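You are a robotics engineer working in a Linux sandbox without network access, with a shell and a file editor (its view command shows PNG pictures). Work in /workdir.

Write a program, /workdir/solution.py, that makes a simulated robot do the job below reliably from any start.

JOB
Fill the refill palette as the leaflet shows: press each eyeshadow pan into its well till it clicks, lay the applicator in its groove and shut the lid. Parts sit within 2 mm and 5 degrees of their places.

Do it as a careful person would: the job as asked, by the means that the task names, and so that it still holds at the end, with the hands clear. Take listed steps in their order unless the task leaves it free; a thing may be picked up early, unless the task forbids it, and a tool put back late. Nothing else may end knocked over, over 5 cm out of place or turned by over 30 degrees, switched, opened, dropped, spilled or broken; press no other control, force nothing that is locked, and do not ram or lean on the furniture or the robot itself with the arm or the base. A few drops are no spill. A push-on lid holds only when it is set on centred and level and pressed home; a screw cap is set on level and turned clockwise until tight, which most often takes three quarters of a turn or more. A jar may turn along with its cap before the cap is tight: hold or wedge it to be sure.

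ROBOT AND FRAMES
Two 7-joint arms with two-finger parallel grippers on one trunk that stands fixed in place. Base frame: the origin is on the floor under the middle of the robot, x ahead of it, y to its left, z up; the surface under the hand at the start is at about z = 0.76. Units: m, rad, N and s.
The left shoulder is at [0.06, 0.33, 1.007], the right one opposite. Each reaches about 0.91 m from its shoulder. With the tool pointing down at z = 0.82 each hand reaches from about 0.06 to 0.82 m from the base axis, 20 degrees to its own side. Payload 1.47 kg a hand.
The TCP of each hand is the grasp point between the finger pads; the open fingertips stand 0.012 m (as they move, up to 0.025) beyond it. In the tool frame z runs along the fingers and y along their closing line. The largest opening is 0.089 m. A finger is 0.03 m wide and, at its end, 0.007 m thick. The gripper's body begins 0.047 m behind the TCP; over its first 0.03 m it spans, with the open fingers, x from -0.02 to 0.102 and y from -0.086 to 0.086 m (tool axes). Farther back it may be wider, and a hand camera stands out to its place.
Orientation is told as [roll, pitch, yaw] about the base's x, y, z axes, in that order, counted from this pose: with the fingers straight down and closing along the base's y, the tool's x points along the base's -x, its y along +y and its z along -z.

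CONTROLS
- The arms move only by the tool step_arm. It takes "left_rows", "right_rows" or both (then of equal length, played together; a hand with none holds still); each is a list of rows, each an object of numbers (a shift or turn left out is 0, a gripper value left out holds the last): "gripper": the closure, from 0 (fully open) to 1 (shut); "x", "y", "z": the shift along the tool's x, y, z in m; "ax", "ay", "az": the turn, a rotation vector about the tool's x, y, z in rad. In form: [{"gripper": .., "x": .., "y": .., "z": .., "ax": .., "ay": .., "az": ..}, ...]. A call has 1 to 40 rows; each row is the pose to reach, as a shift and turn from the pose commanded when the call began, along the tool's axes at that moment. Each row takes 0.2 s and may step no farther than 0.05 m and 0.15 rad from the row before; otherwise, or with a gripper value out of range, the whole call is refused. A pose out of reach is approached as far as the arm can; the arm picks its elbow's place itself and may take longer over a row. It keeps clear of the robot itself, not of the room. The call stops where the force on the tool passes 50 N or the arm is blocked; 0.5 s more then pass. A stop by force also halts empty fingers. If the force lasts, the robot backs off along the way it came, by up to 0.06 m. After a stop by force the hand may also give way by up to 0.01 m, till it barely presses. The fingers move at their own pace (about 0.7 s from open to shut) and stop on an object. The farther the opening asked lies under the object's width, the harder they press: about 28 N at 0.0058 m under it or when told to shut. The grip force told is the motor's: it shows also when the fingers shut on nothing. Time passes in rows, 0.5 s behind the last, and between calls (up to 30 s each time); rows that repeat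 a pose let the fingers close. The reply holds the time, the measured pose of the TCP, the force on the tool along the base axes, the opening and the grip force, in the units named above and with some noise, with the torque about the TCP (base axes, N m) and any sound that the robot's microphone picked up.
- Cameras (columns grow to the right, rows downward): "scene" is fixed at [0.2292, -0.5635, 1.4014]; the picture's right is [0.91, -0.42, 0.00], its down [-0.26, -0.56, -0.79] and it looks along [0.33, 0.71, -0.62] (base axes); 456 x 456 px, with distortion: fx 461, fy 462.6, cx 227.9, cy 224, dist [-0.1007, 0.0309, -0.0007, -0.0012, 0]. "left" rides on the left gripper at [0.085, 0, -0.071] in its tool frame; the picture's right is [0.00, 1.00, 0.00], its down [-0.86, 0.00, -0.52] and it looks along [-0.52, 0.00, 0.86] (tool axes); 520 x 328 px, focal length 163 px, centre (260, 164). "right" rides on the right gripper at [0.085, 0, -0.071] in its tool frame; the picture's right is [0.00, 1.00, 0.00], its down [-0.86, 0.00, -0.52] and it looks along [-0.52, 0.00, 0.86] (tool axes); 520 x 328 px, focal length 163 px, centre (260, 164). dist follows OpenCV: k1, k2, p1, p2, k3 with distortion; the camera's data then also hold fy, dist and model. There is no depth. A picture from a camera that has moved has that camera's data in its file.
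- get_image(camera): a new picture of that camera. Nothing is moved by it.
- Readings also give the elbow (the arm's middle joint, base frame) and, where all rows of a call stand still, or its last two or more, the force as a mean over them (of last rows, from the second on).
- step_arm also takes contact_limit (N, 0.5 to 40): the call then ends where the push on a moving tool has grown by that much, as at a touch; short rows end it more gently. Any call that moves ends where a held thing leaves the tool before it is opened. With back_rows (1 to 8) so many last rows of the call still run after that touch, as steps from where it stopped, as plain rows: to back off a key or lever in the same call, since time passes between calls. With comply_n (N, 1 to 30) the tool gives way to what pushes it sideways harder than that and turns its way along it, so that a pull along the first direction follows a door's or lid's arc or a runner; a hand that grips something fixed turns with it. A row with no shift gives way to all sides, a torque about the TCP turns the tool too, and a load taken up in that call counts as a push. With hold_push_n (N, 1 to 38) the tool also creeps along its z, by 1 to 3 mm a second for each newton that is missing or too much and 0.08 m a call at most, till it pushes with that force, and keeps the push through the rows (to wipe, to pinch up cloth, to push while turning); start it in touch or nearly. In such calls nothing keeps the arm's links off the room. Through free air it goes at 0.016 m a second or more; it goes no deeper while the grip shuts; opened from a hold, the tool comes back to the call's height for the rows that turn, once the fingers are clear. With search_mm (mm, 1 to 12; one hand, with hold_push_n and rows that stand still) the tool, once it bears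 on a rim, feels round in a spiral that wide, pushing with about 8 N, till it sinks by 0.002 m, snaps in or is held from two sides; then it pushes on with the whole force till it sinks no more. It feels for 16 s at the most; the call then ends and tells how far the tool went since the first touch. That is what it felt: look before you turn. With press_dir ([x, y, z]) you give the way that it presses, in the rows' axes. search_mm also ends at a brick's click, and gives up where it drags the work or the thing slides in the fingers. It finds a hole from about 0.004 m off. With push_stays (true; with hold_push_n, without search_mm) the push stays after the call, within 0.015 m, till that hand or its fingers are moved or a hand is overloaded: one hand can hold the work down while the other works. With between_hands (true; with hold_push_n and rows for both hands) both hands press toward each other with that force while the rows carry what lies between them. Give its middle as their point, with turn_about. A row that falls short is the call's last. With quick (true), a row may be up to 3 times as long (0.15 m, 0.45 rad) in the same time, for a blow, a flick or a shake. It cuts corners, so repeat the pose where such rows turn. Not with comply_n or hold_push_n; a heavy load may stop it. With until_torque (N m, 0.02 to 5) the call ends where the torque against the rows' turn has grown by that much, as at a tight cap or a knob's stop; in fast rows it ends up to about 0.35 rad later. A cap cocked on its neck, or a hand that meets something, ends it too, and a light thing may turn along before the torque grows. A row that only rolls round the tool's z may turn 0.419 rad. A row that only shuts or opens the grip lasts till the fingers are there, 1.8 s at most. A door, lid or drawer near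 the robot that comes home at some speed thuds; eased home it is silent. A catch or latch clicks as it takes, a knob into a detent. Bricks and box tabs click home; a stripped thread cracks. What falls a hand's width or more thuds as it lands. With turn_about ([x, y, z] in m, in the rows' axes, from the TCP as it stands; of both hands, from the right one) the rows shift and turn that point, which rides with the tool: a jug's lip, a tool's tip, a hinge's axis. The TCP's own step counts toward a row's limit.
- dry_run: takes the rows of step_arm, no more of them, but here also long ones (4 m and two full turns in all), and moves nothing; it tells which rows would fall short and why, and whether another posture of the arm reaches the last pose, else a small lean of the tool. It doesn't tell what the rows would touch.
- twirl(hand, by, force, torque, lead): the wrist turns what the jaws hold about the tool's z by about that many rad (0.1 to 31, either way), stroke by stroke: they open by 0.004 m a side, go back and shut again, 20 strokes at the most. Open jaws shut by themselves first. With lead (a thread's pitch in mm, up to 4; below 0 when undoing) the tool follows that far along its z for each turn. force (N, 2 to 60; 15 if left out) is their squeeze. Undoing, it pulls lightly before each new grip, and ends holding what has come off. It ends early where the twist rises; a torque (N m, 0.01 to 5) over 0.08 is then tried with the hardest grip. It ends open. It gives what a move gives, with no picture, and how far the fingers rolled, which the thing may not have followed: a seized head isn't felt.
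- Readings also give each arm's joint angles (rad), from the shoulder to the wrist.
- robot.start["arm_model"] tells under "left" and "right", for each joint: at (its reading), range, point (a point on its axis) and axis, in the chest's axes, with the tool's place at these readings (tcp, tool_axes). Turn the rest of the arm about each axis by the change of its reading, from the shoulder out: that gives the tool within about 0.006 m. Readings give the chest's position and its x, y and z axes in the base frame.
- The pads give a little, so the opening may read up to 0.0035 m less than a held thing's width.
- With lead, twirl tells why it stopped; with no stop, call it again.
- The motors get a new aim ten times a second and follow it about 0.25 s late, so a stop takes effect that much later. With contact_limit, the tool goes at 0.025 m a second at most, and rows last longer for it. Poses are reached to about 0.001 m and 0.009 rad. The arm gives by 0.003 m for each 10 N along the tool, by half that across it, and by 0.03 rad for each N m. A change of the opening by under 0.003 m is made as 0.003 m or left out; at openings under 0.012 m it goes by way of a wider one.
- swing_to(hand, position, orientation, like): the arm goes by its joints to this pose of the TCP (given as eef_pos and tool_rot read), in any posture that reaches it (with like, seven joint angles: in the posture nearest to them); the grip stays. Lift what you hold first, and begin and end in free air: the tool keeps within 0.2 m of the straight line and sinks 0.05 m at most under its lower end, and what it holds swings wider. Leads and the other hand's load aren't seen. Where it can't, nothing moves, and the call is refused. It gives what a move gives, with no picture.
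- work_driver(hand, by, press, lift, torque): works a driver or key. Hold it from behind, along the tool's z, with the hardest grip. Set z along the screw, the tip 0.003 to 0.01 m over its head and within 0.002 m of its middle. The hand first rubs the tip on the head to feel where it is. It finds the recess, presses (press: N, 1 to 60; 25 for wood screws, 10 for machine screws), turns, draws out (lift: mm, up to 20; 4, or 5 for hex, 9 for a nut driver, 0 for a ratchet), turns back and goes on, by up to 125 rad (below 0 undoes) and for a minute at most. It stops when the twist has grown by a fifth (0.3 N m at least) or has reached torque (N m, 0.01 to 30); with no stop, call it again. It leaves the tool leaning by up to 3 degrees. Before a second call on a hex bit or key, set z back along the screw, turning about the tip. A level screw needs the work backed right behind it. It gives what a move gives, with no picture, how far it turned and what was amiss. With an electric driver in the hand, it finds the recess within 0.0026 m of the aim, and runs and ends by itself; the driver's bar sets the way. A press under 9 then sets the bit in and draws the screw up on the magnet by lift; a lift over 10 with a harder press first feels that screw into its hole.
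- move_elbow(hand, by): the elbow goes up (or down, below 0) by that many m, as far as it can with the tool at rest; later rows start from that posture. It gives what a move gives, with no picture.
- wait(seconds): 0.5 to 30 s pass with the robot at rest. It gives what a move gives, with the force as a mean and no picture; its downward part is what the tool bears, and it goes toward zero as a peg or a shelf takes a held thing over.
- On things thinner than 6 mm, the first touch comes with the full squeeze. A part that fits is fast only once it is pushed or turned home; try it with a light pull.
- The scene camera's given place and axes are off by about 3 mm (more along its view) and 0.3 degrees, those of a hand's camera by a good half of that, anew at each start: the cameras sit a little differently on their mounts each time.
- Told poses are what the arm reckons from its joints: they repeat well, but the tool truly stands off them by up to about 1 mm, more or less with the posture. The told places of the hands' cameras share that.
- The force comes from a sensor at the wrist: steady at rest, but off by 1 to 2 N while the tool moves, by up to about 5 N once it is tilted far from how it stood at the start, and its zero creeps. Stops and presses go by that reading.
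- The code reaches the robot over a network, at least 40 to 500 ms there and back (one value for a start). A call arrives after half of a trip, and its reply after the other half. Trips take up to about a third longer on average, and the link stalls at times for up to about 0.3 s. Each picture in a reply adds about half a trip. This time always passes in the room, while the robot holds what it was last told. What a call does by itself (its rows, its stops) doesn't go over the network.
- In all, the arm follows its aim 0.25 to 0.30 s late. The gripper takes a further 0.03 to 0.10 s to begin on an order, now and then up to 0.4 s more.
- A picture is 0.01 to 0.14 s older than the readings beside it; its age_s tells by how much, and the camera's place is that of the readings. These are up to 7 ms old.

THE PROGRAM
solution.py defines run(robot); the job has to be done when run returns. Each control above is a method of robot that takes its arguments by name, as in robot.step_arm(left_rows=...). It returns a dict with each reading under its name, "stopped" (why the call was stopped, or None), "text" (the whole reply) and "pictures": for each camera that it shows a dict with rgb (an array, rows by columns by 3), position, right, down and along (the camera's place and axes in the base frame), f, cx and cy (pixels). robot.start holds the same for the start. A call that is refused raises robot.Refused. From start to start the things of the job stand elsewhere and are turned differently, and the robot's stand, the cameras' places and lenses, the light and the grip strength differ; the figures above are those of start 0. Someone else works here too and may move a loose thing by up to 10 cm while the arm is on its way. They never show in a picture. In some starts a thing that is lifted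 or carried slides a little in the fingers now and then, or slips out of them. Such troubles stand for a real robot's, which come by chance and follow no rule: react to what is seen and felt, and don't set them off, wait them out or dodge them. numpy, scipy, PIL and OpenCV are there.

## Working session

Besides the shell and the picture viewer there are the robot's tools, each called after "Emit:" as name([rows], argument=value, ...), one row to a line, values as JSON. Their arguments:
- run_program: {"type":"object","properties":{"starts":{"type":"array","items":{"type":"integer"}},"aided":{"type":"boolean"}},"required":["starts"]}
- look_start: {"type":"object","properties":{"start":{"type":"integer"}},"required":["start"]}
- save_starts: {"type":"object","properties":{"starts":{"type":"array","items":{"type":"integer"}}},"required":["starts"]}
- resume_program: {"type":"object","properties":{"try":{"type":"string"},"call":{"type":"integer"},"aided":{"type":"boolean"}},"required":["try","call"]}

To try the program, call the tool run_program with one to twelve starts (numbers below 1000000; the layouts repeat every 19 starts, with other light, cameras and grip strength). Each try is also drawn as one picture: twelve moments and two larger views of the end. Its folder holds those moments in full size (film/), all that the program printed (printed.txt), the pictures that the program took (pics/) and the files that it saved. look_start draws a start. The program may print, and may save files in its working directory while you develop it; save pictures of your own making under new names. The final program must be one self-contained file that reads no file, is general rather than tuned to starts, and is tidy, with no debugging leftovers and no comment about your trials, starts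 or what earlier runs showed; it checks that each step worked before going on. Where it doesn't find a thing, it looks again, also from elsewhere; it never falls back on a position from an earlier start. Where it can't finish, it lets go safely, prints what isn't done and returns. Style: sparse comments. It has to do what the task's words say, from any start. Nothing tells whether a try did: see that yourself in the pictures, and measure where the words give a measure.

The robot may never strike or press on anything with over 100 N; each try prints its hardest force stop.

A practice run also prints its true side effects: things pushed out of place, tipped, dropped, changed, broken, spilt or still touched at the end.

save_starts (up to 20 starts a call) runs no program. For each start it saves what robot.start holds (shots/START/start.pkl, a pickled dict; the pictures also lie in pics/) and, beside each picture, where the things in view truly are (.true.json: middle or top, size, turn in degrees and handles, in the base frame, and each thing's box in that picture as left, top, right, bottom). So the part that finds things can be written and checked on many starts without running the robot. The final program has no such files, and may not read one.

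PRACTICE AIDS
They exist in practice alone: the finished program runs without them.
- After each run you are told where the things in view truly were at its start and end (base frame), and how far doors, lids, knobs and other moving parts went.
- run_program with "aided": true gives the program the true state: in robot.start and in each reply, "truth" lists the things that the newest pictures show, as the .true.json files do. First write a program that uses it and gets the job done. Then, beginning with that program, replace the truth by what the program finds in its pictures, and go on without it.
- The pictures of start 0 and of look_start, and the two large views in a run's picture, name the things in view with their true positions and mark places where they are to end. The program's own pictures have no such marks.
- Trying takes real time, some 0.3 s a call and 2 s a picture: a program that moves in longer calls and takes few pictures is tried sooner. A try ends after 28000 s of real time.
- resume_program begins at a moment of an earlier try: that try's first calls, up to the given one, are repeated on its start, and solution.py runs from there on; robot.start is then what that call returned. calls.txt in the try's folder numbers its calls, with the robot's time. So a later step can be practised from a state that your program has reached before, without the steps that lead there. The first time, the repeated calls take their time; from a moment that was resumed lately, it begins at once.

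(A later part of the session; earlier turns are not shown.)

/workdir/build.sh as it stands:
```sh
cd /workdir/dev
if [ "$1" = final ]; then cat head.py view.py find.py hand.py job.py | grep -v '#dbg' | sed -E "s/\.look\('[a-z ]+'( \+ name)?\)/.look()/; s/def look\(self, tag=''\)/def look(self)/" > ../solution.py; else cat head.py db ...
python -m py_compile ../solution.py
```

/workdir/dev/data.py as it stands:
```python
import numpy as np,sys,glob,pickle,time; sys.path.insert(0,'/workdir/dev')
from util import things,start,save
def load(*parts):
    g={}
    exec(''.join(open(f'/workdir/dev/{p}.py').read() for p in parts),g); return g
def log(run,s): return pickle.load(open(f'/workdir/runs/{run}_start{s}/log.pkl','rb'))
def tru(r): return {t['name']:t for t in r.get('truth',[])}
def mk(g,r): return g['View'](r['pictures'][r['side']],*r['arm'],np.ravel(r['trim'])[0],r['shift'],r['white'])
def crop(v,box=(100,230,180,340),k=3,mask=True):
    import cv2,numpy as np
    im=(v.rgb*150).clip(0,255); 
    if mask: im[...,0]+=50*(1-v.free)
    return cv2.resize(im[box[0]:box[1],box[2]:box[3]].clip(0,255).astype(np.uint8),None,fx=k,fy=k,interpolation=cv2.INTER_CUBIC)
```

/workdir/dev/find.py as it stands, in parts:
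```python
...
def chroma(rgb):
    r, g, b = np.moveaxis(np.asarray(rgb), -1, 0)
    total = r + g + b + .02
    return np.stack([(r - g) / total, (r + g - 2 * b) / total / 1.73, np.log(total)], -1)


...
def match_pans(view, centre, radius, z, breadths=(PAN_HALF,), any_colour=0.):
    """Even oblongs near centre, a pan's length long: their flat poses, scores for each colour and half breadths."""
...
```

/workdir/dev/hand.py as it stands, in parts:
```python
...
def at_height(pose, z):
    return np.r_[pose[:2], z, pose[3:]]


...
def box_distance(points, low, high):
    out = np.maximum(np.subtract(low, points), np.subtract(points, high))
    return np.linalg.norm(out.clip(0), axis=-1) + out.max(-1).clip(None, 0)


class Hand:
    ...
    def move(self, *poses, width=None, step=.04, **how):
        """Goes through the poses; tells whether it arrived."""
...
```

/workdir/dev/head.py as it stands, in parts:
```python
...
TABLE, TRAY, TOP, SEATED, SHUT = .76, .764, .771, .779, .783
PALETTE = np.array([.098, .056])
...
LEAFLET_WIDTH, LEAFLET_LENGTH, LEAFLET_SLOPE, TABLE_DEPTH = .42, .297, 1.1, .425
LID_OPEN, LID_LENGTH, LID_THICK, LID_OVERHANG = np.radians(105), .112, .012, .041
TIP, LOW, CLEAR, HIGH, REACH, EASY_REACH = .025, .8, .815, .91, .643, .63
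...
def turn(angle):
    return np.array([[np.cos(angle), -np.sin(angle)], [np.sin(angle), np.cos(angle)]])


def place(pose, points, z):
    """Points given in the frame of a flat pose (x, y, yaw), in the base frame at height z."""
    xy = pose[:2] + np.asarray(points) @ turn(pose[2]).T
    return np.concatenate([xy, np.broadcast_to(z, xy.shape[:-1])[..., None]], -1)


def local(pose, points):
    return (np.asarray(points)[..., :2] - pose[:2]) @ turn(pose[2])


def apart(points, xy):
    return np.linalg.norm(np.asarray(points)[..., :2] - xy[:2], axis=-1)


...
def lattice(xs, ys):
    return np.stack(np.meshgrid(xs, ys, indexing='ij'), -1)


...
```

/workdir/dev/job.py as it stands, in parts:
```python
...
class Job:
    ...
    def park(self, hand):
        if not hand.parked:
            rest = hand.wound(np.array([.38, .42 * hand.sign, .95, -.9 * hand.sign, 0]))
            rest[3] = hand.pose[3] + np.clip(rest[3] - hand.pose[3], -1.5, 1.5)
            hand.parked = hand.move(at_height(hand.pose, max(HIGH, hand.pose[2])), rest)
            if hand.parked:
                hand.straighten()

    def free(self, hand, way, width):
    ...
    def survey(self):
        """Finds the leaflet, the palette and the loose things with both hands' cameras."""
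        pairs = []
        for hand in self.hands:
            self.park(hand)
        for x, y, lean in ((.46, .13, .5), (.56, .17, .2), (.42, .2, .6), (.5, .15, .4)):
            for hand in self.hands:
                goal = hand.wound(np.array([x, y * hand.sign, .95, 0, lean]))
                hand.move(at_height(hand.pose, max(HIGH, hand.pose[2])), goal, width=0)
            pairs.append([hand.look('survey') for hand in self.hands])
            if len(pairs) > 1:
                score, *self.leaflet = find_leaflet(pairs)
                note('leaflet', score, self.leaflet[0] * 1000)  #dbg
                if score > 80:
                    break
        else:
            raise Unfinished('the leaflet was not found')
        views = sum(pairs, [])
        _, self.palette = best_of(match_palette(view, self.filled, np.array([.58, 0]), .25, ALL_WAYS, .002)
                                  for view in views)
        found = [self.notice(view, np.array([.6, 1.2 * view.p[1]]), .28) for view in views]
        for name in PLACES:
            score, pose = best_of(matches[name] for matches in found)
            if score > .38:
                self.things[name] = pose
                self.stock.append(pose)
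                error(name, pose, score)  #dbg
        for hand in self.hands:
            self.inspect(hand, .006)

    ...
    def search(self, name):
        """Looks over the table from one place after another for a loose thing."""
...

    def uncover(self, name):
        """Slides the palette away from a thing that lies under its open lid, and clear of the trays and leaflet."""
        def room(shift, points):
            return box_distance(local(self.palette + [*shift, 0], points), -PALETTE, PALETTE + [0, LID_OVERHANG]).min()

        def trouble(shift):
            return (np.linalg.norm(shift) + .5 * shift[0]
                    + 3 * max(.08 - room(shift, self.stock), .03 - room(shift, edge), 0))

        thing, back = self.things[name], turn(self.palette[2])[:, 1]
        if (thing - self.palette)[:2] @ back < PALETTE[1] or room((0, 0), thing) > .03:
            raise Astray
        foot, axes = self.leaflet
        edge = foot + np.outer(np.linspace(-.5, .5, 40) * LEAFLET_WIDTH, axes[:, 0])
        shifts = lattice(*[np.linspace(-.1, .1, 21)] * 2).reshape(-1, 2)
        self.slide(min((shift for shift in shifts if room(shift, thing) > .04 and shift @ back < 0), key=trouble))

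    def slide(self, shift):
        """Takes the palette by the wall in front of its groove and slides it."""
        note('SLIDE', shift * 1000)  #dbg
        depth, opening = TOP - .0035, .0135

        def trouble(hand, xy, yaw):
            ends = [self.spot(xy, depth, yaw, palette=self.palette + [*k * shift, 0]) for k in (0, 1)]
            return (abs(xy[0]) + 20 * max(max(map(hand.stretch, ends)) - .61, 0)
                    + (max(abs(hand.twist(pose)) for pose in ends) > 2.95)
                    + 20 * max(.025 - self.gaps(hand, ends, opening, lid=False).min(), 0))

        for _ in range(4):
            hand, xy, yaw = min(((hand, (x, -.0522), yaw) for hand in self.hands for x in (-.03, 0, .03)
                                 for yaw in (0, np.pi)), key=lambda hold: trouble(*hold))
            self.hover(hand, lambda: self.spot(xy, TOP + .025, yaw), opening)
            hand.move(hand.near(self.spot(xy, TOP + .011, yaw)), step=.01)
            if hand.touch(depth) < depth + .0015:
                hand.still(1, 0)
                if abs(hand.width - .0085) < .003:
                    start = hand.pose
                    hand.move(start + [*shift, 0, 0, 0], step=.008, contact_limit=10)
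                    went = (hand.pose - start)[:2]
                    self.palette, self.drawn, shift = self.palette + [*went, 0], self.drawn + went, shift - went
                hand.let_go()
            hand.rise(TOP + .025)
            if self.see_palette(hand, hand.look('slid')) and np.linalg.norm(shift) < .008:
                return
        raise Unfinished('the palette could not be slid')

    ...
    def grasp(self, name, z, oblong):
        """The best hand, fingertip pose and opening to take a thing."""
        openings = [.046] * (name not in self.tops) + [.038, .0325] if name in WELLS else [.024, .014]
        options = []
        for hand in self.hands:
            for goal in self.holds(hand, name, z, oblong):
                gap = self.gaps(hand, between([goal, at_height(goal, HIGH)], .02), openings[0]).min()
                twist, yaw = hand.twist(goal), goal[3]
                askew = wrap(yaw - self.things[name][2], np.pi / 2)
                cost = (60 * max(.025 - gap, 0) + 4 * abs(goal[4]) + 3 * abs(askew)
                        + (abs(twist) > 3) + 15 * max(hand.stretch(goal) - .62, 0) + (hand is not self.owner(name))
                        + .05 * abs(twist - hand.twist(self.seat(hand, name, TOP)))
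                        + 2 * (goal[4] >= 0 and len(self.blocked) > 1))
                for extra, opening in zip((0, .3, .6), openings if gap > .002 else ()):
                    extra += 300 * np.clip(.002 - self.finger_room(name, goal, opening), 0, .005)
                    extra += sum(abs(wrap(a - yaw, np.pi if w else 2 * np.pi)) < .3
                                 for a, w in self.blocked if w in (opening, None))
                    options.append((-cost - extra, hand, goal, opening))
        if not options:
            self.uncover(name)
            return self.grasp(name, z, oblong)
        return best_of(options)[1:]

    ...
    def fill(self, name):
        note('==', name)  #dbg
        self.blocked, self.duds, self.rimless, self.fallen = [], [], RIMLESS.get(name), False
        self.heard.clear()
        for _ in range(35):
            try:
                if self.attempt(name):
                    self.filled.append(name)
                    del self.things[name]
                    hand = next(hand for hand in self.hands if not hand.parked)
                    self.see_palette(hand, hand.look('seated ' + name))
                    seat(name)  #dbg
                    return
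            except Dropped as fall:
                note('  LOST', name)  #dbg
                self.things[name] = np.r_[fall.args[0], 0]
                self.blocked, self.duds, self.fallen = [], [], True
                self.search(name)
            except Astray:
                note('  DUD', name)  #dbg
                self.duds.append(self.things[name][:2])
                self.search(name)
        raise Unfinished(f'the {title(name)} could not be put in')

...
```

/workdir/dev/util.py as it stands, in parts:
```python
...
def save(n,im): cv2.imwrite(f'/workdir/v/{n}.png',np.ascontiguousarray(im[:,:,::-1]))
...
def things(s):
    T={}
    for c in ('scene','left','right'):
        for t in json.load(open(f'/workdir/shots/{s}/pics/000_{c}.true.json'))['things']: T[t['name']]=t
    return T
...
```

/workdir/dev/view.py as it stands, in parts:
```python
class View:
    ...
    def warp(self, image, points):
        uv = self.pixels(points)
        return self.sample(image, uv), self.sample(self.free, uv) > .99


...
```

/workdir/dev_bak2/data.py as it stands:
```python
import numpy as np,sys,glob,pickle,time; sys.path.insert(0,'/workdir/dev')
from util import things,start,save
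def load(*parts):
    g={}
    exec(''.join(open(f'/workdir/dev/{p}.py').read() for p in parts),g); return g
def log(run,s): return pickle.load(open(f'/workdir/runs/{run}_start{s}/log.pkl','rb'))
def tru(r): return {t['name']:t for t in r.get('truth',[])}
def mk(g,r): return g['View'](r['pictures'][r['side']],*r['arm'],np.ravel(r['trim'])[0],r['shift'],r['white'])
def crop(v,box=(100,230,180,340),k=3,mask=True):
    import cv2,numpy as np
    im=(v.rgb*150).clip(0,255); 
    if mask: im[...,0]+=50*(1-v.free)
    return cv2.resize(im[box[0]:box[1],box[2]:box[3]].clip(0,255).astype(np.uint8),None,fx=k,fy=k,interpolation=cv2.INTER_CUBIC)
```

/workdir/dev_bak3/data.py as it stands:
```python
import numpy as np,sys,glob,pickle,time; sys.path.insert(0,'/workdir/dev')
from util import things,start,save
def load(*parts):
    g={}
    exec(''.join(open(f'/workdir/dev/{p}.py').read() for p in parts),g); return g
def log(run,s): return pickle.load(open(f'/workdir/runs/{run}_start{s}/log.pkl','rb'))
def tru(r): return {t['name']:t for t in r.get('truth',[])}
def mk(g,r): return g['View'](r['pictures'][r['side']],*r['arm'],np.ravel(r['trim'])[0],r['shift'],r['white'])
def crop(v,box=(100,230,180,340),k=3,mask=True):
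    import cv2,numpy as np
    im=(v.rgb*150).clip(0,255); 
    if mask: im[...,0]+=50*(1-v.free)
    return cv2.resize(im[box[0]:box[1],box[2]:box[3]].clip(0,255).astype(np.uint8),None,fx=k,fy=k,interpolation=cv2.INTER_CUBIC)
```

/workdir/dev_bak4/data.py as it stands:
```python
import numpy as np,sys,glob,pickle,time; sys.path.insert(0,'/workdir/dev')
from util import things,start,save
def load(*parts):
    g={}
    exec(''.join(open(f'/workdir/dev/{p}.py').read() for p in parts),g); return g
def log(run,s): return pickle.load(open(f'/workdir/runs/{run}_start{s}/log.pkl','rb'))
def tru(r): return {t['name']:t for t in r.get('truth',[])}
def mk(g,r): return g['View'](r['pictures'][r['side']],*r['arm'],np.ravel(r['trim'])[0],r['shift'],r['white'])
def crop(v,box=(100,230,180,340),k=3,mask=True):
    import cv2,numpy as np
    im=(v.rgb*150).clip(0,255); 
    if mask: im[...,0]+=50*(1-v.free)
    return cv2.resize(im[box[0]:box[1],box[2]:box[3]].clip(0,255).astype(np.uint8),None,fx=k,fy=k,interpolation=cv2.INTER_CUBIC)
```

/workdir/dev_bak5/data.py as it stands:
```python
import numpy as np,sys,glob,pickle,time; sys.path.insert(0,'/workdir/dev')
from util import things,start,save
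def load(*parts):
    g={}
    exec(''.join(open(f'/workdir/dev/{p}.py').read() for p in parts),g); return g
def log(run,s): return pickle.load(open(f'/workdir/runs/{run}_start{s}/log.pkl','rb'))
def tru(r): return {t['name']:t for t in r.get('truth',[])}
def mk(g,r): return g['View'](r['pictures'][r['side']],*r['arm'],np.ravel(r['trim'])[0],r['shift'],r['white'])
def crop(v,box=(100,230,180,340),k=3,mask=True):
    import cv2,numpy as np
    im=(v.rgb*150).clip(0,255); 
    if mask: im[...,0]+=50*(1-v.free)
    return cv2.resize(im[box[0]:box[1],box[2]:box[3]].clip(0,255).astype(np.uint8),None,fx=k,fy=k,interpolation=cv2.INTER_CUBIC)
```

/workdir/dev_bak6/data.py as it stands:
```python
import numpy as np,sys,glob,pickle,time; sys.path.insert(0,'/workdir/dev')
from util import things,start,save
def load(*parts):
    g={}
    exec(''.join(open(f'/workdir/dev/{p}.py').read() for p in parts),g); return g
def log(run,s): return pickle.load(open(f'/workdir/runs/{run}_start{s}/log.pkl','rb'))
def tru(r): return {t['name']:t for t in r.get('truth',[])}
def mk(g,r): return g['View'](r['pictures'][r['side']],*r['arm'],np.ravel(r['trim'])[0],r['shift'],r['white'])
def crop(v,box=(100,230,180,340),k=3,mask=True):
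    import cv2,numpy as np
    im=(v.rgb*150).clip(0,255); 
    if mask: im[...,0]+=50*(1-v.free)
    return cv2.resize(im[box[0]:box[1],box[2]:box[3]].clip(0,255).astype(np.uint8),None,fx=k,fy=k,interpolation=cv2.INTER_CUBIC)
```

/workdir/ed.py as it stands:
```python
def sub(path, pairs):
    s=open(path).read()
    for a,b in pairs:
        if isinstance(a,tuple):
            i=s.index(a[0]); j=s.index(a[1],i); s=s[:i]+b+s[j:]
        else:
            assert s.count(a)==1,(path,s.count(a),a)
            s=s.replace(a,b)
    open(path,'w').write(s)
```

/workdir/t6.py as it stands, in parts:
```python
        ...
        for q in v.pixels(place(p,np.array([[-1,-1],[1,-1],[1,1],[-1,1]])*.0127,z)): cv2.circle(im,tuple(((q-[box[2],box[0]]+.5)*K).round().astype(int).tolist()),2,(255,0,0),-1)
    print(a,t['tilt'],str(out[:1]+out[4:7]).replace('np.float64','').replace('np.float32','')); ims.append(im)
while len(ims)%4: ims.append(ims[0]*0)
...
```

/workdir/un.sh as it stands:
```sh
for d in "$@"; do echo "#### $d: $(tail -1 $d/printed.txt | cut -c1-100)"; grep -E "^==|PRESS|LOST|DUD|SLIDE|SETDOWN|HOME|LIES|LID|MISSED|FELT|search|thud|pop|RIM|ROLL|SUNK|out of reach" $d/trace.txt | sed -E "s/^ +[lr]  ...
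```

Emit:
resume_program(try="038_start115", call=232)

```text
start 115: the program ran to its end; ended at 599 s after 2 calls; force stops 0; side effects: none; picture: runs/042_start115/film.png
truly, at the start (base frame, m): refill palette middle [0.558, 0.039, 0.765], turned 103.0 degrees; eyeshadow applicator middle [0.584, 0.262, 0.775], turned -86.0 degrees; cream eyeshadow pan middle [0.648, -0.189, 0.77], turned -86.0 degrees; yellow eyeshadow pan middle [0.627, 0.296, 0.77], turned -75.0 degrees; orange eyeshadow pan middle [0.594, -0.219, 0.77], turned -93.0 degrees; red eyeshadow pan middle [0.679, 0.325, 0.77], turned -96.0 degrees; pink eyeshadow pan middle [0.648, -0.244, 0.77], turned -79.0 degrees; green eyeshadow pan middle [0.648, -0.134, 0.77], turned -93.0 degrees; teal eyeshadow pan middle [0.683, 0.27, 0.77], turned -89.0 degrees; blue eyeshadow pan middle [0.594, -0.159, 0.77], turned -100.0 degrees; purple eyeshadow pan middle [0.632, 0.236, 0.77], turned -96.0 degrees; brown eyeshadow pan middle [0.688, 0.215, 0.77], turned -82.0 degrees; refill palette lid middle [0.48, 0.021, 0.823], turned to 105.0 degrees (shut 0.0, open 105.0); right refill tray middle [0.6, -0.189, 0.765], turned -90.0 degrees; left refill tray middle [0.636, 0.266, 0.765], turned -86.0 degrees
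truly, at the end (base frame, m): refill palette middle [0.639, 0.041, 0.765], turned 103.0 degrees; eyeshadow applicator middle [0.584, 0.262, 0.775], turned -86.0 degrees; cream eyeshadow pan middle [0.624, -0.038, 0.773], turned 13.0 degrees; yellow eyeshadow pan middle [0.616, -0.002, 0.773], turned -167.0 degrees; orange eyeshadow pan middle [0.608, 0.034, 0.773], turned -77.0 degrees; red eyeshadow pan middle [0.394, 0.197, 0.766], turned -180.0 degrees; pink eyeshadow pan middle [0.649, -0.245, 0.77], turned -79.0 degrees; green eyeshadow pan middle [0.647, -0.135, 0.77], turned -93.0 degrees; teal eyeshadow pan middle [0.683, 0.27, 0.77], turned -89.0 degrees; blue eyeshadow pan middle [0.594, -0.161, 0.77], turned -100.0 degrees; purple eyeshadow pan middle [0.632, 0.236, 0.77], turned -96.0 degrees; brown eyeshadow pan middle [0.688, 0.215, 0.77], turned -82.0 degrees; refill palette lid middle [0.561, 0.024, 0.823], turned to 105.0 degrees (shut 0.0, open 105.0); left refill tray middle [0.636, 0.266, 0.765], turned -86.0 degrees; stopwatch lanyard middle [0.574, -0.41, 0.762]; stopwatch lanyard middle [0.579, -0.402, 0.763]
truly, parts that move: refill palette lid turns from 0 (shut) to 105 (open) degrees: 105 at the start, 104.9 to 105 on the way, 105 at the end
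[-1.761, -0.967, 1.707, 2.196, -2.021, -1.141, 2.473] [0.157, 0.0989, 1.1669] [0.3945, 0.1975, 0.807]
598.2 [-2.175, -0.457, 2.381, 2.091, -2.677, -0.766, 3.058] [0.183, 0.216, 1.253] [0.3948, 0.1975, 0.8072] [0.005, -0.003, -3.14] 
599.3 [-2.173, -0.459, 2.377, 2.089, -2.677, -0.768, 3.056] [0.183, 0.216, 1.253] [0.3948, 0.1976, 0.807] [0.004, -0.005, -3.14]
```

```bash
cd /workdir && python - <<'E'
from ed import sub
sub('dev/job.py',[
("""            hand.parked = hand.move(at_height(hand.pose, max(HIGH, hand.pose[2])), rest)
            if hand.parked:
""","""            hand.move(at_height(hand.pose, max(HIGH, hand.pose[2])), rest)
            hand.parked = apart(hand.pose, rest) < .13 and hand.pose[2] > HIGH + .015
            if hand.parked:
"""),
("""        if not options:
            self.uncover(name)
            return self.grasp(name, z, oblong)
""","""        if not options:
            raise Astray
"""),
("""                self.stock.append(pose)
""","""                self.stock += [pose, pose - [.06, 0, 0]]
"""),
(("    def uncover(self, name):","    def slide(self, shift):"),
'''    def uncover(self, name):
        """Slides the palette off a thing that lies under its open lid; tells whether there was need to."""
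        def room(shift, points):
            return box_distance(local(self.palette + [*shift, 0], points), -PALETTE, PALETTE + [0, LID_OVERHANG]).min()

        def trouble(shift):
            return (np.linalg.norm(shift) + .5 * shift[0]
                    + 3 * max(.07 - room(shift, self.stock), .03 - room(shift, edge), 0))

        thing, back = self.things[name], turn(self.palette[2])[:, 1]
        if (thing - self.palette)[:2] @ back < PALETTE[1] or room((0, 0), thing) > .03:
            return False
        foot, axes = self.leaflet
        edge = foot + np.outer(np.linspace(-.5, .5, 40) * LEAFLET_WIDTH, axes[:, 0])
        shifts = lattice(*[np.linspace(-.1, .1, 21)] * 2).reshape(-1, 2)
        self.slide(min((shift for shift in shifts if room(shift, thing) > .04 and shift @ back < 0), key=trouble))
        return True

'''),
("""        depth, opening = TOP - .0035, .0135
""","""        depth, opening, tried = TOP - .0035, .0135, []
"""),
("""            return (abs(xy[0]) + 20 * max(max(map(hand.stretch, ends)) - .61, 0)
""","""            return (abs(xy[0]) + .1 * tried.count(xy) + 20 * max(max(map(hand.stretch, ends)) - .61, 0)
"""),
("""            hand, xy, yaw = min(((hand, (x, -.0522), yaw) for hand in self.hands for x in (-.03, 0, .03)
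                                 for yaw in (0, np.pi)), key=lambda hold: trouble(*hold))
""","""            hand, xy, yaw = min(((hand, (x, -.0522), yaw) for hand in self.hands for x in (-.035, 0, .035)
                                 for yaw in (0, np.pi)), key=lambda hold: trouble(*hold))
            tried.append(xy)
"""),
("""                self.duds.append(self.things[name][:2])
                self.search(name)
""","""                if not (self.fallen and self.uncover(name)):
                    self.duds.append(self.things[name][:2])
                self.search(name)
"""),
])
E
sh build.sh
```

```text
(no output)
```

Emit:
run_program(starts=[256,216,200,230], aided=true)

```text
start 256: the program ran to its end; ended at 2138 s after 766 calls; force stops 0; side effects: none; picture: runs/043_start256/film.png
truly, at the start (base frame, m): refill palette middle [0.609, 0.023, 0.765], turned 0.0 degrees; eyeshadow applicator middle [0.619, 0.274, 0.775], turned -105.0 degrees; cream eyeshadow pan middle [0.69, -0.197, 0.77], turned -95.0 degrees; yellow eyeshadow pan middle [0.671, 0.291, 0.77], turned -95.0 degrees; orange eyeshadow pan middle [0.632, -0.218, 0.77], turned -102.0 degrees; red eyeshadow pan middle [0.73, 0.3, 0.77], turned -116.0 degrees; pink eyeshadow pan middle [0.682, -0.251, 0.77], turned -88.0 degrees; green eyeshadow pan middle [0.699, -0.142, 0.77], turned -102.0 degrees; teal eyeshadow pan middle [0.716, 0.247, 0.77], turned -109.0 degrees; blue eyeshadow pan middle [0.642, -0.159, 0.77], turned -109.0 degrees; purple eyeshadow pan middle [0.656, 0.233, 0.77], turned -116.0 degrees; brown eyeshadow pan middle [0.701, 0.194, 0.77], turned -102.0 degrees; right refill tray middle [0.643, -0.189, 0.765], turned -99.0 degrees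; little powder bowl middle [0.66, 0.51, 0.776], turned -90.0 degrees; whistle middle [0.639, -0.366, 0.769], turned -100.0 degrees; knotted lanyard hank middle [0.668, -0.332, 0.767], turned -98.0 degrees
truly, at the end (base frame, m): refill palette middle [0.639, 0.039, 0.765], turned 15.0 degrees; eyeshadow applicator middle [0.619, 0.274, 0.775], turned -105.0 degrees; cream eyeshadow pan middle [0.69, -0.197, 0.77], turned -95.0 degrees; yellow eyeshadow pan middle [0.671, 0.29, 0.77], turned -93.0 degrees; orange eyeshadow pan middle [0.632, -0.218, 0.77], turned -102.0 degrees; red eyeshadow pan middle [0.73, 0.3, 0.77], turned -116.0 degrees; pink eyeshadow pan middle [0.682, -0.251, 0.77], turned -88.0 degrees; green eyeshadow pan middle [0.699, -0.142, 0.77], turned -102.0 degrees; teal eyeshadow pan middle [0.716, 0.247, 0.77], turned -109.0 degrees; blue eyeshadow pan middle [0.642, -0.159, 0.77], turned -109.0 degrees; purple eyeshadow pan middle [0.447, 0.248, 0.767], turned 134.0 degrees; brown eyeshadow pan middle [0.701, 0.194, 0.77], turned -102.0 degrees; stopwatch lanyard middle [0.624, -0.41, 0.762]; stopwatch lanyard middle [0.629, -0.402, 0.763]; whistle middle [0.639, -0.366, 0.769], turned -100.0 degrees; stopwatch lanyard middle [0.633, -0.339, 0.763]
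truly, parts that move: refill palette lid turns from 0 (shut) to 105 (open) degrees: 105 at the start, 103.6 to 105 on the way, 104.5 at the end
Traceback (most recent call last):
  File "solution.py", line 1303, in run
    job.work()
    ~~~~~~~~^^
  File "solution.py", line 1281, in work
    self.fill(colour)
    ~~~~~~~~~^^^^^^^^
  File "solution.py", line 1227, in fill
    raise Unfinished(f'the {title(name)} could not be put in')
<run_path>.Unfinished: the cream pan could not be put in
Stopped: the cream pan could not be put in. Not done: cream pan, yellow pan, orange pan, red pan, pink pan, green pan, teal pan, blue pan, purple pan, brown pan, applicator, lid.

start 216: the program ran to its end; ended at 1000 s after 416 calls; force stops 0; side effects: none; picture: runs/043_start216/film.png
truly, at the start (base frame, m): refill palette middle [0.627, -0.078, 0.765], turned 28.0 degrees; eyeshadow applicator middle [0.634, 0.159, 0.775], turned -67.0 degrees; cream eyeshadow pan middle [0.72, -0.296, 0.77], turned -85.0 degrees; yellow eyeshadow pan middle [0.665, 0.204, 0.77], turned -57.0 degrees; orange eyeshadow pan middle [0.667, -0.328, 0.77], turned -92.0 degrees; red eyeshadow pan middle [0.706, 0.248, 0.77], turned -78.0 degrees; pink eyeshadow pan middle [0.722, -0.351, 0.77], turned -78.0 degrees; green eyeshadow pan middle [0.719, -0.241, 0.77], turned -92.0 degrees; teal eyeshadow pan middle [0.727, 0.197, 0.77], turned -71.0 degrees; blue eyeshadow pan middle [0.665, -0.268, 0.77], turned -99.0 degrees; purple eyeshadow pan middle [0.688, 0.149, 0.77], turned -78.0 degrees; brown eyeshadow pan middle [0.748, 0.147, 0.77], turned -64.0 degrees; refill palette lid middle [0.59, -0.007, 0.823], turned to 105.0 degrees (shut 0.0, open 105.0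); right refill tray middle [0.672, -0.297, 0.765], turned -89.0 degrees; left refill tray middle [0.682, 0.179, 0.765], turned -67.0 degrees; stopwatch lanyard middle [0.633, -0.439, 0.763]
truly, at the end (base frame, m): refill palette middle [0.579, -0.079, 0.765], turned 28.0 degrees; eyeshadow applicator middle [0.599, -0.116, 0.77], turned -152.0 degrees; cream eyeshadow pan middle [0.499, -0.085, 0.773], turned -62.0 degrees; yellow eyeshadow pan middle [0.532, -0.068, 0.773], turned -62.0 degrees; orange eyeshadow pan middle [0.564, -0.051, 0.773], turned -62.0 degrees; red eyeshadow pan middle [0.597, -0.034, 0.773], turned -62.0 degrees; pink eyeshadow pan middle [0.63, -0.016, 0.773], turned -62.0 degrees; green eyeshadow pan middle [0.518, -0.121, 0.773], turned -62.0 degrees; teal eyeshadow pan middle [0.55, -0.104, 0.773], turned -152.0 degrees; blue eyeshadow pan middle [0.583, -0.086, 0.773], turned -62.0 degrees; purple eyeshadow pan middle [0.616, -0.069, 0.773], turned -152.0 degrees; brown eyeshadow pan middle [0.649, -0.052, 0.773], turned -152.0 degrees; stopwatch lanyard middle [0.633, -0.439, 0.763]; stopwatch lanyard middle [0.637, -0.443, 0.762]; stopwatch lanyard middle [0.624, -0.51, 0.762]; whistle middle [0.639, -0.466, 0.769], turned -100.0 degrees
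truly, parts that move: refill palette lid turns from 0 (shut) to 105 (open) degrees: 105 at the start, -0 to 105 on the way, -0 at the end
All pans and the applicator are in, and the lid is shut.

start 200: the program ran to its end; ended at 438 s after 226 calls; force stops 0; side effects: none; picture: runs/043_start200/film.png
truly, at the start (base frame, m): refill palette middle [0.6, -0.078, 0.765], turned -6.0 degrees; eyeshadow applicator middle [0.643, 0.147, 0.775], turned -85.0 degrees; cream eyeshadow pan middle [0.688, -0.262, 0.77], turned -89.0 degrees; yellow eyeshadow pan middle [0.686, 0.181, 0.77], turned -75.0 degrees; orange eyeshadow pan middle [0.633, -0.289, 0.77], turned -96.0 degrees; red eyeshadow pan middle [0.738, 0.21, 0.77], turned -96.0 degrees; pink eyeshadow pan middle [0.685, -0.317, 0.77], turned -82.0 degrees; green eyeshadow pan middle [0.691, -0.207, 0.77], turned -96.0 degrees; teal eyeshadow pan middle [0.742, 0.155, 0.77], turned -89.0 degrees; blue eyeshadow pan middle [0.635, -0.229, 0.77], turned -103.0 degrees; purple eyeshadow pan middle [0.691, 0.121, 0.77], turned -96.0 degrees; brown eyeshadow pan middle [0.747, 0.101, 0.77], turned -82.0 degrees; right refill tray middle [0.64, -0.26, 0.765], turned -93.0 degrees; refill palette lid middle [0.609, 0.002, 0.823], turned to 105.0 degrees (shut 0.0, open 105.0); stopwatch lanyard middle [0.633, -0.439, 0.763]; stopwatch lanyard middle [0.637, -0.443, 0.762]
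truly, at the end (base frame, m): refill palette middle [0.561, -0.077, 0.765], turned -6.0 degrees; eyeshadow applicator middle [0.557, -0.119, 0.77], turned 174.0 degrees; cream eyeshadow pan middle [0.491, -0.037, 0.773], turned -96.0 degrees; yellow eyeshadow pan middle [0.527, -0.041, 0.773], turned -97.0 degrees; orange eyeshadow pan middle [0.564, -0.045, 0.773], turned -97.0 degrees; red eyeshadow pan middle [0.601, -0.049, 0.773], turned -97.0 degrees; pink eyeshadow pan middle [0.638, -0.054, 0.773], turned -96.0 degrees; green eyeshadow pan middle [0.486, -0.077, 0.773], turned -96.0 degrees; teal eyeshadow pan middle [0.523, -0.081, 0.773], turned -96.0 degrees; blue eyeshadow pan middle [0.56, -0.085, 0.773], turned -96.0 degrees; purple eyeshadow pan middle [0.596, -0.089, 0.773], turned -96.0 degrees; brown eyeshadow pan middle [0.633, -0.093, 0.773], turned 84.0 degrees; stopwatch lanyard middle [0.633, -0.439, 0.763]; stopwatch lanyard middle [0.637, -0.443, 0.762]; stopwatch lanyard middle [0.624, -0.51, 0.762]; whistle middle [0.639, -0.466, 0.769], turned -100.0 degrees
truly, parts that move: refill palette lid turns from 0 (shut) to 105 (open) degrees: 105 at the start, -0 to 105 on the way, -0 at the end
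All pans and the applicator are in, and the lid is shut.

start 230: the program ran to its end; ended at 432 s after 201 calls; force stops 0; side effects: none; picture: runs/043_start230/film.png
truly, at the start (base frame, m): refill palette middle [0.519, 0.044, 0.765], turned 37.0 degrees; eyeshadow applicator middle [0.521, 0.269, 0.775], turned -95.0 degrees; cream eyeshadow pan middle [0.602, -0.181, 0.77], turned -82.0 degrees; yellow eyeshadow pan middle [0.569, 0.294, 0.77], turned -85.0 degrees; orange eyeshadow pan middle [0.551, -0.216, 0.77], turned -89.0 degrees; red eyeshadow pan middle [0.625, 0.314, 0.77], turned -106.0 degrees; pink eyeshadow pan middle [0.607, -0.236, 0.77], turned -75.0 degrees; green eyeshadow pan middle [0.597, -0.127, 0.77], turned -89.0 degrees; teal eyeshadow pan middle [0.62, 0.259, 0.77], turned -99.0 degrees; blue eyeshadow pan middle [0.546, -0.156, 0.77], turned -96.0 degrees; purple eyeshadow pan middle [0.564, 0.234, 0.77], turned -106.0 degrees; brown eyeshadow pan middle [0.615, 0.205, 0.77], turned -92.0 degrees; refill palette lid middle [0.472, 0.108, 0.823], turned to 105.0 degrees (shut 0.0, open 105.0); left refill tray middle [0.572, 0.264, 0.765], turned -95.0 degrees; right refill tray middle [0.554, -0.186, 0.765], turned -85.0 degrees; stopwatch lanyard middle [0.533, -0.339, 0.763]
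truly, at the end (base frame, m): refill palette middle [0.508, 0.039, 0.765], turned 36.0 degrees; eyeshadow applicator middle [0.534, 0.005, 0.77], turned 36.0 degrees; cream eyeshadow pan middle [0.43, 0.021, 0.773], turned -54.0 degrees; yellow eyeshadow pan middle [0.46, 0.043, 0.773], turned -144.0 degrees; orange eyeshadow pan middle [0.49, 0.065, 0.773], turned -54.0 degrees; red eyeshadow pan middle [0.52, 0.086, 0.773], turned -144.0 degrees; pink eyeshadow pan middle [0.55, 0.108, 0.773], turned -54.0 degrees; green eyeshadow pan middle [0.453, -0.011, 0.773], turned -54.0 degrees; teal eyeshadow pan middle [0.483, 0.01, 0.773], turned -144.0 degrees; blue eyeshadow pan middle [0.513, 0.032, 0.773], turned -54.0 degrees; purple eyeshadow pan middle [0.543, 0.054, 0.773], turned 126.0 degrees; brown eyeshadow pan middle [0.573, 0.076, 0.773], turned -144.0 degrees; stopwatch lanyard middle [0.524, -0.41, 0.762]; stopwatch lanyard middle [0.529, -0.402, 0.763]; whistle middle [0.539, -0.366, 0.769], turned -100.0 degrees; stopwatch middle [0.572, -0.417, 0.769], turned -94.0 degrees
truly, parts that move: refill palette lid turns from 0 (shut) to 105 (open) degrees: 105 at the start, -0 to 105 on the way, -0 at the end
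All pans and the applicator are in, and the lid is shut.
```

```bash
cd /workdir && sh un.sh runs/043_* | cut -c1-700; grep -v "^    [lr] t" runs/043_start256/trace.txt | sed -n 5,62p | cut -c1-150 | sed 's/np.float64//g'; python - <<'E'
import sys; sys.path.insert(0,'dev')
from data import *
import cv2
ims=[]
for s in (256,216):
    L=log('043',s); print([L[k][1]['white'] for k in (0,1)])
    ims.append([L[k][1]['pictures'][L[k][1]['side']]['rgb'][:300] for k in (1,3,5)])
save('a',np.vstack([np.hstack(r) for r in ims]))
E
```

```text
#### runs/043_start200: All pans and the applicator are in, and the lid is shut.
|cr SLIDE [-70. 0.] r-0.1 |ye l-0.1 |or @ r0.3 |re l-0.1 |pi r-0.3 |gr r-0.0 |te l-0.1 |bl r-0.1 |pu l-0.6 |br l0.1 SLIDE [44.9 -0.1] |ap LIES 0.2 -0.1 SUNK 773.5 |li 0.7829 ['click']
#### runs/043_start216: All pans and the applicator are in, and the lid is shut.
|cr s6 s7 DUD s9 s10 s11 HOME 769.9 [] FELT 773.6 RIM -1.41 0 SLIDE [-40. 0.] DUD s19 s20 s21 FELT 770.8 DUD s23 s24 s25 s26 s27 s28 FELT 770.6 DUD s30 s31 s32 s33 s34 s35 s36 s37 s38 FELT 770.7 DUD s40 s41 s42 s43 s44 s45 s46 s47 s48 s49 FELT 770.7 DUD s51 s52 s53 s54 s55 s56 s57 s58 s59 s60 FELT 770.6 DUD s62 s63 s64 s65 s66 s67 s68 s69 s70 s71 FELT 776.6 RIM 0.25 0 r0.1 |ye l0.5 |or r0.1 |re l-0.0 |pi r0.0 |gr r0.4 |te l0.0 |bl r-0.2 |pu l-0.3 |br s109 s110 s111 FELT 776.6 RIM -0.43 0 l0.1 |ap LIES -0.3 0.1 SUNK 773.8 |li 0.7831 ['click']
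#### runs/043_start230: All pans and the applicator are in, and the lid is shut.
|cr r-0.0 |ye l-0.3 |or r-0.4 |re l0.3 |pi r0.0 |gr r-0.2 |te l-0.0 |bl r0.0 |pu l0.2 |br l-0.1 |ap LIES 0.2 -0.0 SUNK 774.3 |li 0.7834 ['click']
#### runs/043_start256: Stopped: the cream pan could not be put in. Not done: cream pan, yellow pan, orange pan, red pan, pi
|cr SLIDE [-50. 0.] DUD s9 s10 FELT 770.8 DUD s12 s13 s14 FELT 770.6 DUD s16 s17 s18 s19 s20 s21 FELT 770.7 DUD s23 s24 s25 s26 s27 s28 s29 s30 s31 FELT 777.9 RIM 0.3 0 DUD s34 s35 s36 s37 s38 s39 s40 s41 s42 s43 FELT 768.4 DUD s45 s46 s47 s48 s49 s50 s51 s52 s53 s54 FELT 770.6 DUD s56 s57 s58 s59 s60 s61 s62 s63 s64 s65 FELT 773.0 DUD s67 s68 s69 s70 s71 s72 s73 s74 s75 s76 FELT 770.9 DUD s78 s79 s80 s81 s82 s83 s84 s85 s86 s87 HOME 770.8 [] FELT 774.0 RIM -3.39 0 DUD s91 s92 s93 s94 s95 s96 s97 s98 s99 s100 FELT 770.8 DUD s102 s103 s104 s105 s106 s107 s108 s109 s110 s111 FELT 759.7 DUD s113 s114 s115 s116 s117 s118 s119 s120 s121 s122 FELT 768.5 MISSED -10.6 -0.8 DUD s124 s125 s126 s127 s1
leaflet 144.75685167312622 [ 774.6 -122.   760. ]
  found cream [538.5  10.6   0. ] err [-151.5  207.6    5. ] 0.38163628657864324
  found yellow [669.  286.7   0. ] err [-2.  -4.3  5. ] 0.7429949364244576
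  found orange [ 635.6 -217.8   80. ] err [3.6 0.2 2. ] 0.7932798201074404
  found red [724.5 296.8  60. ] err [-5.5 -3.2 -4. ] 0.6546713299789817
  found pink [ 687.  -251.6   10. ] err [ 5.  -0.6  8. ] 0.5363895659747515
  found green [ 702.2 -142.8   80. ] err [ 3.2 -0.8  2. ] 0.8613554753498065
  found teal [712.1 243.8  80. ] err [-3.9 -3.2  9. ] 0.6344336022739102
  found blue [ 645.4 -158.2   70. ] err [ 3.4  0.8 -1. ] 0.9239683522520243
  found purple [651.9 228.4  70. ] err [-4.1 -4.6  6. ] 0.7055328772147748
  found brown [697.1 193.2  80. ] err [-3.9 -0.8  2. ] 0.9386646802883107
  found applicator [617.4 271.1  76. ] err [-1.6 -2.9  1. ] 0.6474632
  look 4 inspect side -0.2
  found palette [607.6  21.2  -0.3] err [-1.4 -1.8 -0.3] 750 722 0.95 0.3
  look 5 inspect side -0.6
  found palette [612.3  23.5  -0.5] err [ 3.3  0.5 -0.5] 737 628 0.84 -1.1
== cream
SLIDE [-50.   0.]
  look 6 hover side -0.2
  found palette [608.3  22.   -0.5] err [-0.7 -1.  -0.5] 613 556 0.91 0.7
  look 7 slid side -0.2
  TRUTH refill palette [0.609, 0.023, 0.765] -> [0.559, 0.023, 0.765] -1.0 0 
  TRUTH refill palette lid [0.61, 0.103, 0.823] -> [0.561, 0.103, 0.823] None None 105.0
  found palette [558.7  21.7  -1. ] err [-0.3 -1.3 -0. ] 622 526 0.9 0.6
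  look 8 above cream side -0.2
  found cream [560.   13.2  -0.3] err [-130.   210.2    4.7] 0.09
  DUD cream
  look 9 search cream side -0.2
  look 10 search cream side -0.2
  found cream [518.5  13.5   0. ] err [-171.5  210.5    5. ] 0.36842544885024875
  look 11 over cream side -0.2
  found cream [522.5  16.    0. ] err [-167.5  213.     5. ] OVER [(0.5), (0.39), (0.43)]
  FELT it 770.8
  DUD cream
  look 12 search cream side -0.2
  look 13 search cream side -0.2
  look 14 search cream side -0.2
  found cream [590.5  50.5   0. ] err [-99.5 247.5   5. ] 0.39675058774723676
  look 15 over cream side -0.2
  found cream [596.   54.5   0. ] err [-94.  251.5   5. ] OVER [(0.5), (0.39), (0.43)]
  FELT it 770.6
  DUD cream
  look 16 search cream side -0.2
  look 17 search cream side -0.2
  look 18 search cream side -0.2
  look 19 search cream side -0.2
  look 20 search cream side -0.2
  look 21 search cream side -0.1
  found cream [554.5  51.    0. ] err [-135.5  248.     5. ] 0.4206567397564956
  look 22 over cream side -0.1
  found cream [558.5  55.    0. ] err [-131.5  252.     5. ] OVER [(0.51), (0.4), (0.43)]
  FELT it 770.7
  DUD cream
  look 23 search cream side -0.1
  look 24 search cream side -0.1
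  look 25 search cream side -0.1
  look 26 search cream side -0.1
  look 27 search cream side -0.1
[array([199., 187., 168.], dtype=float32), array([226., 212., 193.], dtype=float32)]
[array([198., 179., 165.], dtype=float32), array([230., 205., 190.], dtype=float32)]
```

View /workdir/v/a.png

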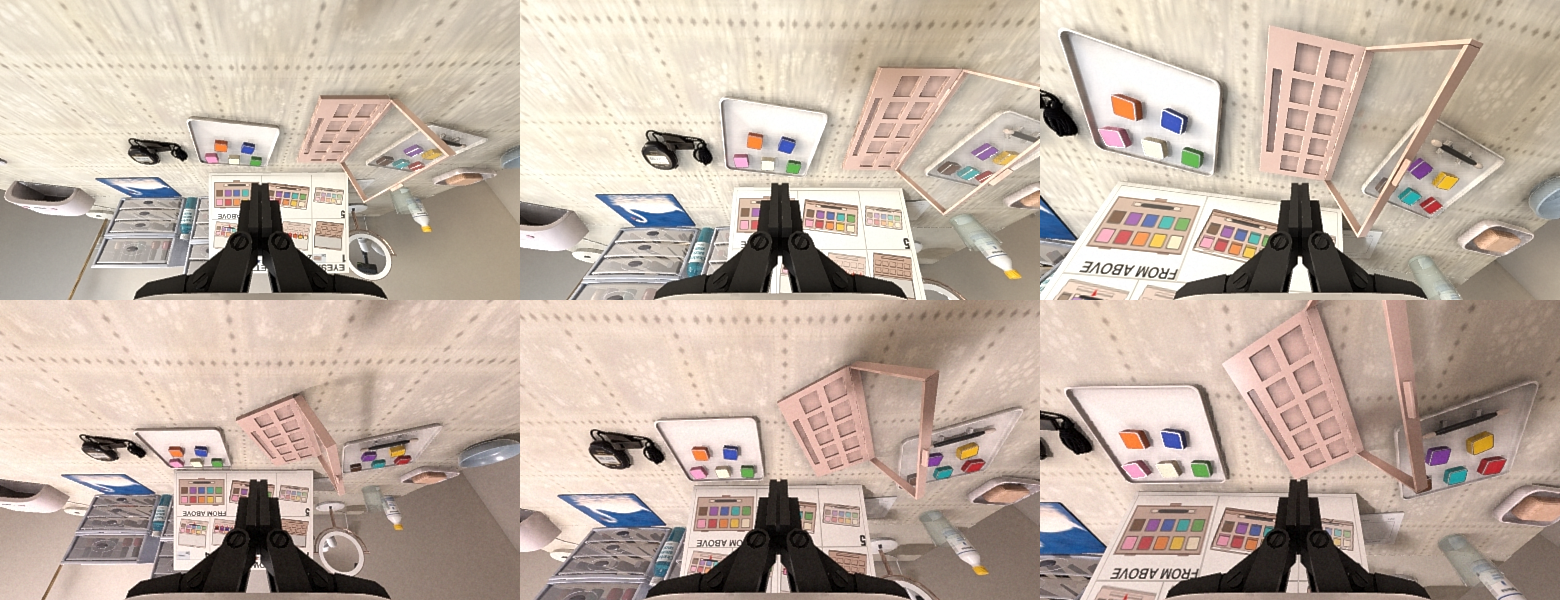

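```bash
cd /workdir && cat > t25.py <<'E'
import sys; sys.path.insert(0,'dev')
from data import *
import types
g=types.SimpleNamespace(**load('head','view','find','hand'))
np.set_printoptions(precision=2,suppress=True,linewidth=200)
for run,s in (('043',256),('043',216),('038',115),('043',200),('043',230),('038',116)):
    L=log(run,s); T={}; n=0
    print('##',s,L[1][1]['white'],255/L[1][1]['white'])
    for k,(tag,r) in enumerate(L):
        T.update(tru(r))
        if r['filled'] or r['load'] is not None: break
        if 'cream eyeshadow pan' not in tru(r) or r['side']!='right': continue
        v=mk(vars(g),r); t=T['cream eyeshadow pan']; pose=np.r_[t['centre'][:2],np.radians(t['yaw'])]
        poses,sc,_=g.match_pans(v,pose[:2],.009,.777); _,sc1,_=g.match_pans(v,pose[:2],.009,.777,any_colour=1)
        b=(sc1['cream']-sc['cream']).argmax()
        rgb=v.warp(v.rgb,g.place(poses[b],g.lattice(*[np.linspace(-.008,.008,8)]*2),.777))[0].mean((0,1))
        w=v.warp(v.rgb,g.place(r['pal'] if r['pal'] is not None else pose,g.WELLS['orange']+g.lattice(*[np.linspace(-.008,.008,8)]*2),.771))[0].mean((0,1))
        print(k,tag,'score %.2f oblong %.2f'%(sc['cream'].max(),(sc1['cream']-sc['cream']).max()),(rgb*v.white).round(),rgb,g.chroma(rgb)*[100,100,1],'well',w,g.chroma(w)*[100,100,1])
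        n+=1
        if n>5: break
print(g.chroma(g.COLOURS['cream'])*[100,100,1])
E
python t25.py
```

```text
## 256 [226. 212. 193.] [1.13 1.2  1.32]
1 survey score 0.26 oblong 0.81 [255. 255. 232.] [1.13 1.2  1.2 ] [-2.09 -1.2   1.27] well [0.95 0.99 1.  ] [-1.23 -0.99  1.09]
3 survey score 0.08 oblong 0.77 [255. 255. 243.] [1.13 1.2  1.26] [-2.06 -3.1   1.28] well [0.87 0.88 0.91] [-0.64 -1.28  0.98]
5 inspect score 0.11 oblong 0.60 [254. 254. 238.] [1.13 1.2  1.23] [-2.09 -2.29  1.28] well [0.84 0.76 0.77] [3.4  1.14 0.87]
30 search cream score 0.19 oblong 0.79 [255. 255. 236.] [1.13 1.2  1.22] [-2.08 -1.83  1.27] well [0.83 0.74 0.74] [3.94 2.24 0.85]
31 search cream score 0.02 oblong 0.68 [255. 255. 253.] [1.13 1.2  1.31] [-2.01 -4.64  1.3 ] well [1.02 0.92 0.94] [3.34 1.3  1.07]
32 over cream score 0.32 oblong 0.77 [255. 255. 229.] [1.13 1.2  1.18] [-2.1  -0.69  1.26] well [0.86 0.78 0.79] [3.55 1.46 0.89]
## 216 [230. 205. 190.] [1.11 1.24 1.34]
1 survey score 0.12 oblong 0.75 [255. 254. 231.] [1.11 1.24 1.22] [-3.63 -1.47  1.28] well [0.66 0.66 0.66] [0.   0.03 0.69]
3 survey score 0.14 oblong 0.78 [254. 253. 229.] [1.11 1.23 1.21] [-3.56 -1.24  1.27] well [0.76 0.77 0.79] [-0.39 -0.99  0.85]
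5 inspect score 0.16 oblong 0.41 [254. 246. 221.] [1.1  1.2  1.16] [-2.74 -0.41  1.25] well [0.87 0.78 0.79] [3.71 1.7  0.9 ]
7 search cream score 0.04 oblong 0.63 [254. 254. 240.] [1.11 1.24 1.26] [-3.69 -2.87  1.29] well [0.76 0.66 0.65] [4.73 2.97 0.74]
8 over cream score 0.02 oblong 0.81 [254. 254. 248.] [1.11 1.24 1.3 ] [-3.66 -4.13  1.3 ] well [0.94 0.84 0.85] [3.66 1.68 0.98]
9 search cream score 0.54 oblong 0.80 [253. 234. 212.] [1.1  1.14 1.11] [-1.22  0.22  1.22] well [0.82 0.74 0.75] [3.44 1.6  0.85]
## 115 [251. 235. 213.] [1.02 1.09 1.2 ]
1 survey score 0.04 oblong 0.56 [255. 255. 250.] [1.02 1.08 1.17] [-2.07 -4.32  1.19] well [0.9  0.92 0.94] [-0.65 -0.97  1.02]
3 survey score 0.03 oblong 0.49 [255. 254. 251.] [1.01 1.08 1.18] [-2.08 -4.59  1.19] well [0.82 0.84 0.86] [-0.5  -1.47  0.93]
5 inspect score 0.02 oblong 0.24 [254. 254. 246.] [1.01 1.08 1.16] [-2.12 -3.83  1.19] well [0.88 0.8  0.81] [3.43 1.47 0.92]
17 over cream score 0.00 oblong 0.00 [193. 191. 185.] [0.77 0.81 0.87] [-1.63 -3.66  0.9 ] well [0.47 0.39 0.37] [5.66 5.23 0.23]
18 search cream score 0.04 oblong 0.43 [255. 255. 248.] [1.01 1.08 1.17] [-2.1  -4.1   1.19] well [0.61 0.52 0.5 ] [5.25 4.65 0.5 ]
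22 search cream score 0.03 oblong 0.49 [255. 255. 251.] [1.01 1.08 1.18] [-2.07 -4.58  1.19] well [0.86 0.79 0.8 ] [2.73 1.52 0.9 ]
## 200 [207. 205. 205.] [1.23 1.24 1.24]
1 survey score 0.85 oblong 0.91 [250. 249. 239.] [1.21 1.22 1.17] [-0.19  1.45  1.28] well [0.88 0.88 0.88] [-0.23 -0.07  0.98]
3 survey score 0.59 oblong 0.90 [255. 255. 255.] [1.23 1.24 1.24] [-0.33 -0.18  1.32] well [0.95 0.97 0.99] [-0.69 -1.51  1.07]
5 inspect score 0.51 oblong 0.77 [255. 255. 255.] [1.23 1.24 1.24] [-0.32 -0.18  1.32] well [0.85 0.76 0.77] [3.74 1.64 0.88]
6 hover score 0.16 oblong 0.23 [248. 248. 248.] [1.2  1.21 1.21] [-0.32 -0.13  1.29] well [0.68 0.58 0.56] [5.65 4.55 0.6 ]
7 slid score 0.00 oblong 0.00 [36. 36. 38.] [0.17 0.18 0.19] [-0.99 -2.67 -0.59] well [0.65 0.55 0.53] [5.58 4.25 0.56]
8 above cream score 0.94 oblong 0.97 [242. 236. 219.] [1.17 1.15 1.07] [0.46 3.09 1.23] well [0.3  0.31 0.33] [-0.81 -2.69 -0.05]
## 230 [178. 171. 171.] [1.43 1.49 1.49]
1 survey score 0.84 oblong 0.91 [218. 215. 203.] [1.22 1.26 1.19] [-0.88  1.68  1.3 ] well [0.8  0.83 0.85] [-1.12 -1.27  0.92]
3 survey score 0.84 oblong 0.92 [247. 243. 229.] [1.39 1.42 1.34] [-0.8   1.84  1.43] well [0.97 1.01 1.05] [-1.57 -2.22  1.12]
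5 inspect score 0.67 oblong 0.74 [249. 245. 231.] [1.4  1.43 1.35] [-0.77  1.77  1.44] well [0.95 0.87 0.88] [2.98 1.14 1.  ]
6 above cream score 0.89 oblong 0.91 [219. 212. 197.] [1.23 1.24 1.15] [-0.17  2.69  1.29] well [1.29 1.35 1.39] [-1.44 -1.89  1.4 ]
7 gripped cream score 0.40 oblong 0.42 [153. 147. 136.] [0.86 0.86 0.8 ] [0.07 2.89 0.93] well [1.32 1.38 1.41] [-1.37 -1.76  1.42]
## 116 [186. 175. 163.] [1.37 1.46 1.56]
1 survey score 0.83 oblong 0.84 [234. 222. 195.] [1.26 1.27 1.2 ] [-0.29  2.15  1.32] well [0.88 0.89 0.9 ] [-0.58 -0.82  0.99]
3 survey score 0.85 oblong 0.87 [246. 234. 204.] [1.32 1.34 1.25] [-0.33  2.31  1.37] well [0.92 0.94 0.97] [-0.73 -1.32  1.05]
5 inspect score 0.46 oblong 0.62 [254. 251. 220.] [1.37 1.44 1.35] [-1.66  1.39  1.43] well [0.91 0.82 0.83] [3.47 1.69 0.95]
6 above cream score 0.87 oblong 0.89 [204. 190. 164.] [1.09 1.09 1.01] [0.27 3.08 1.16] well [0.78 0.71 0.72] [3.01 1.56 0.8 ]
7 gripped cream score 0.49 oblong 0.51 [155. 145. 125.] [0.83 0.83 0.76] [0.25 3.08 0.89] well [1.37 1.45 1.55] [-1.85 -3.76  1.48]
[0.   2.17 1.32]
```

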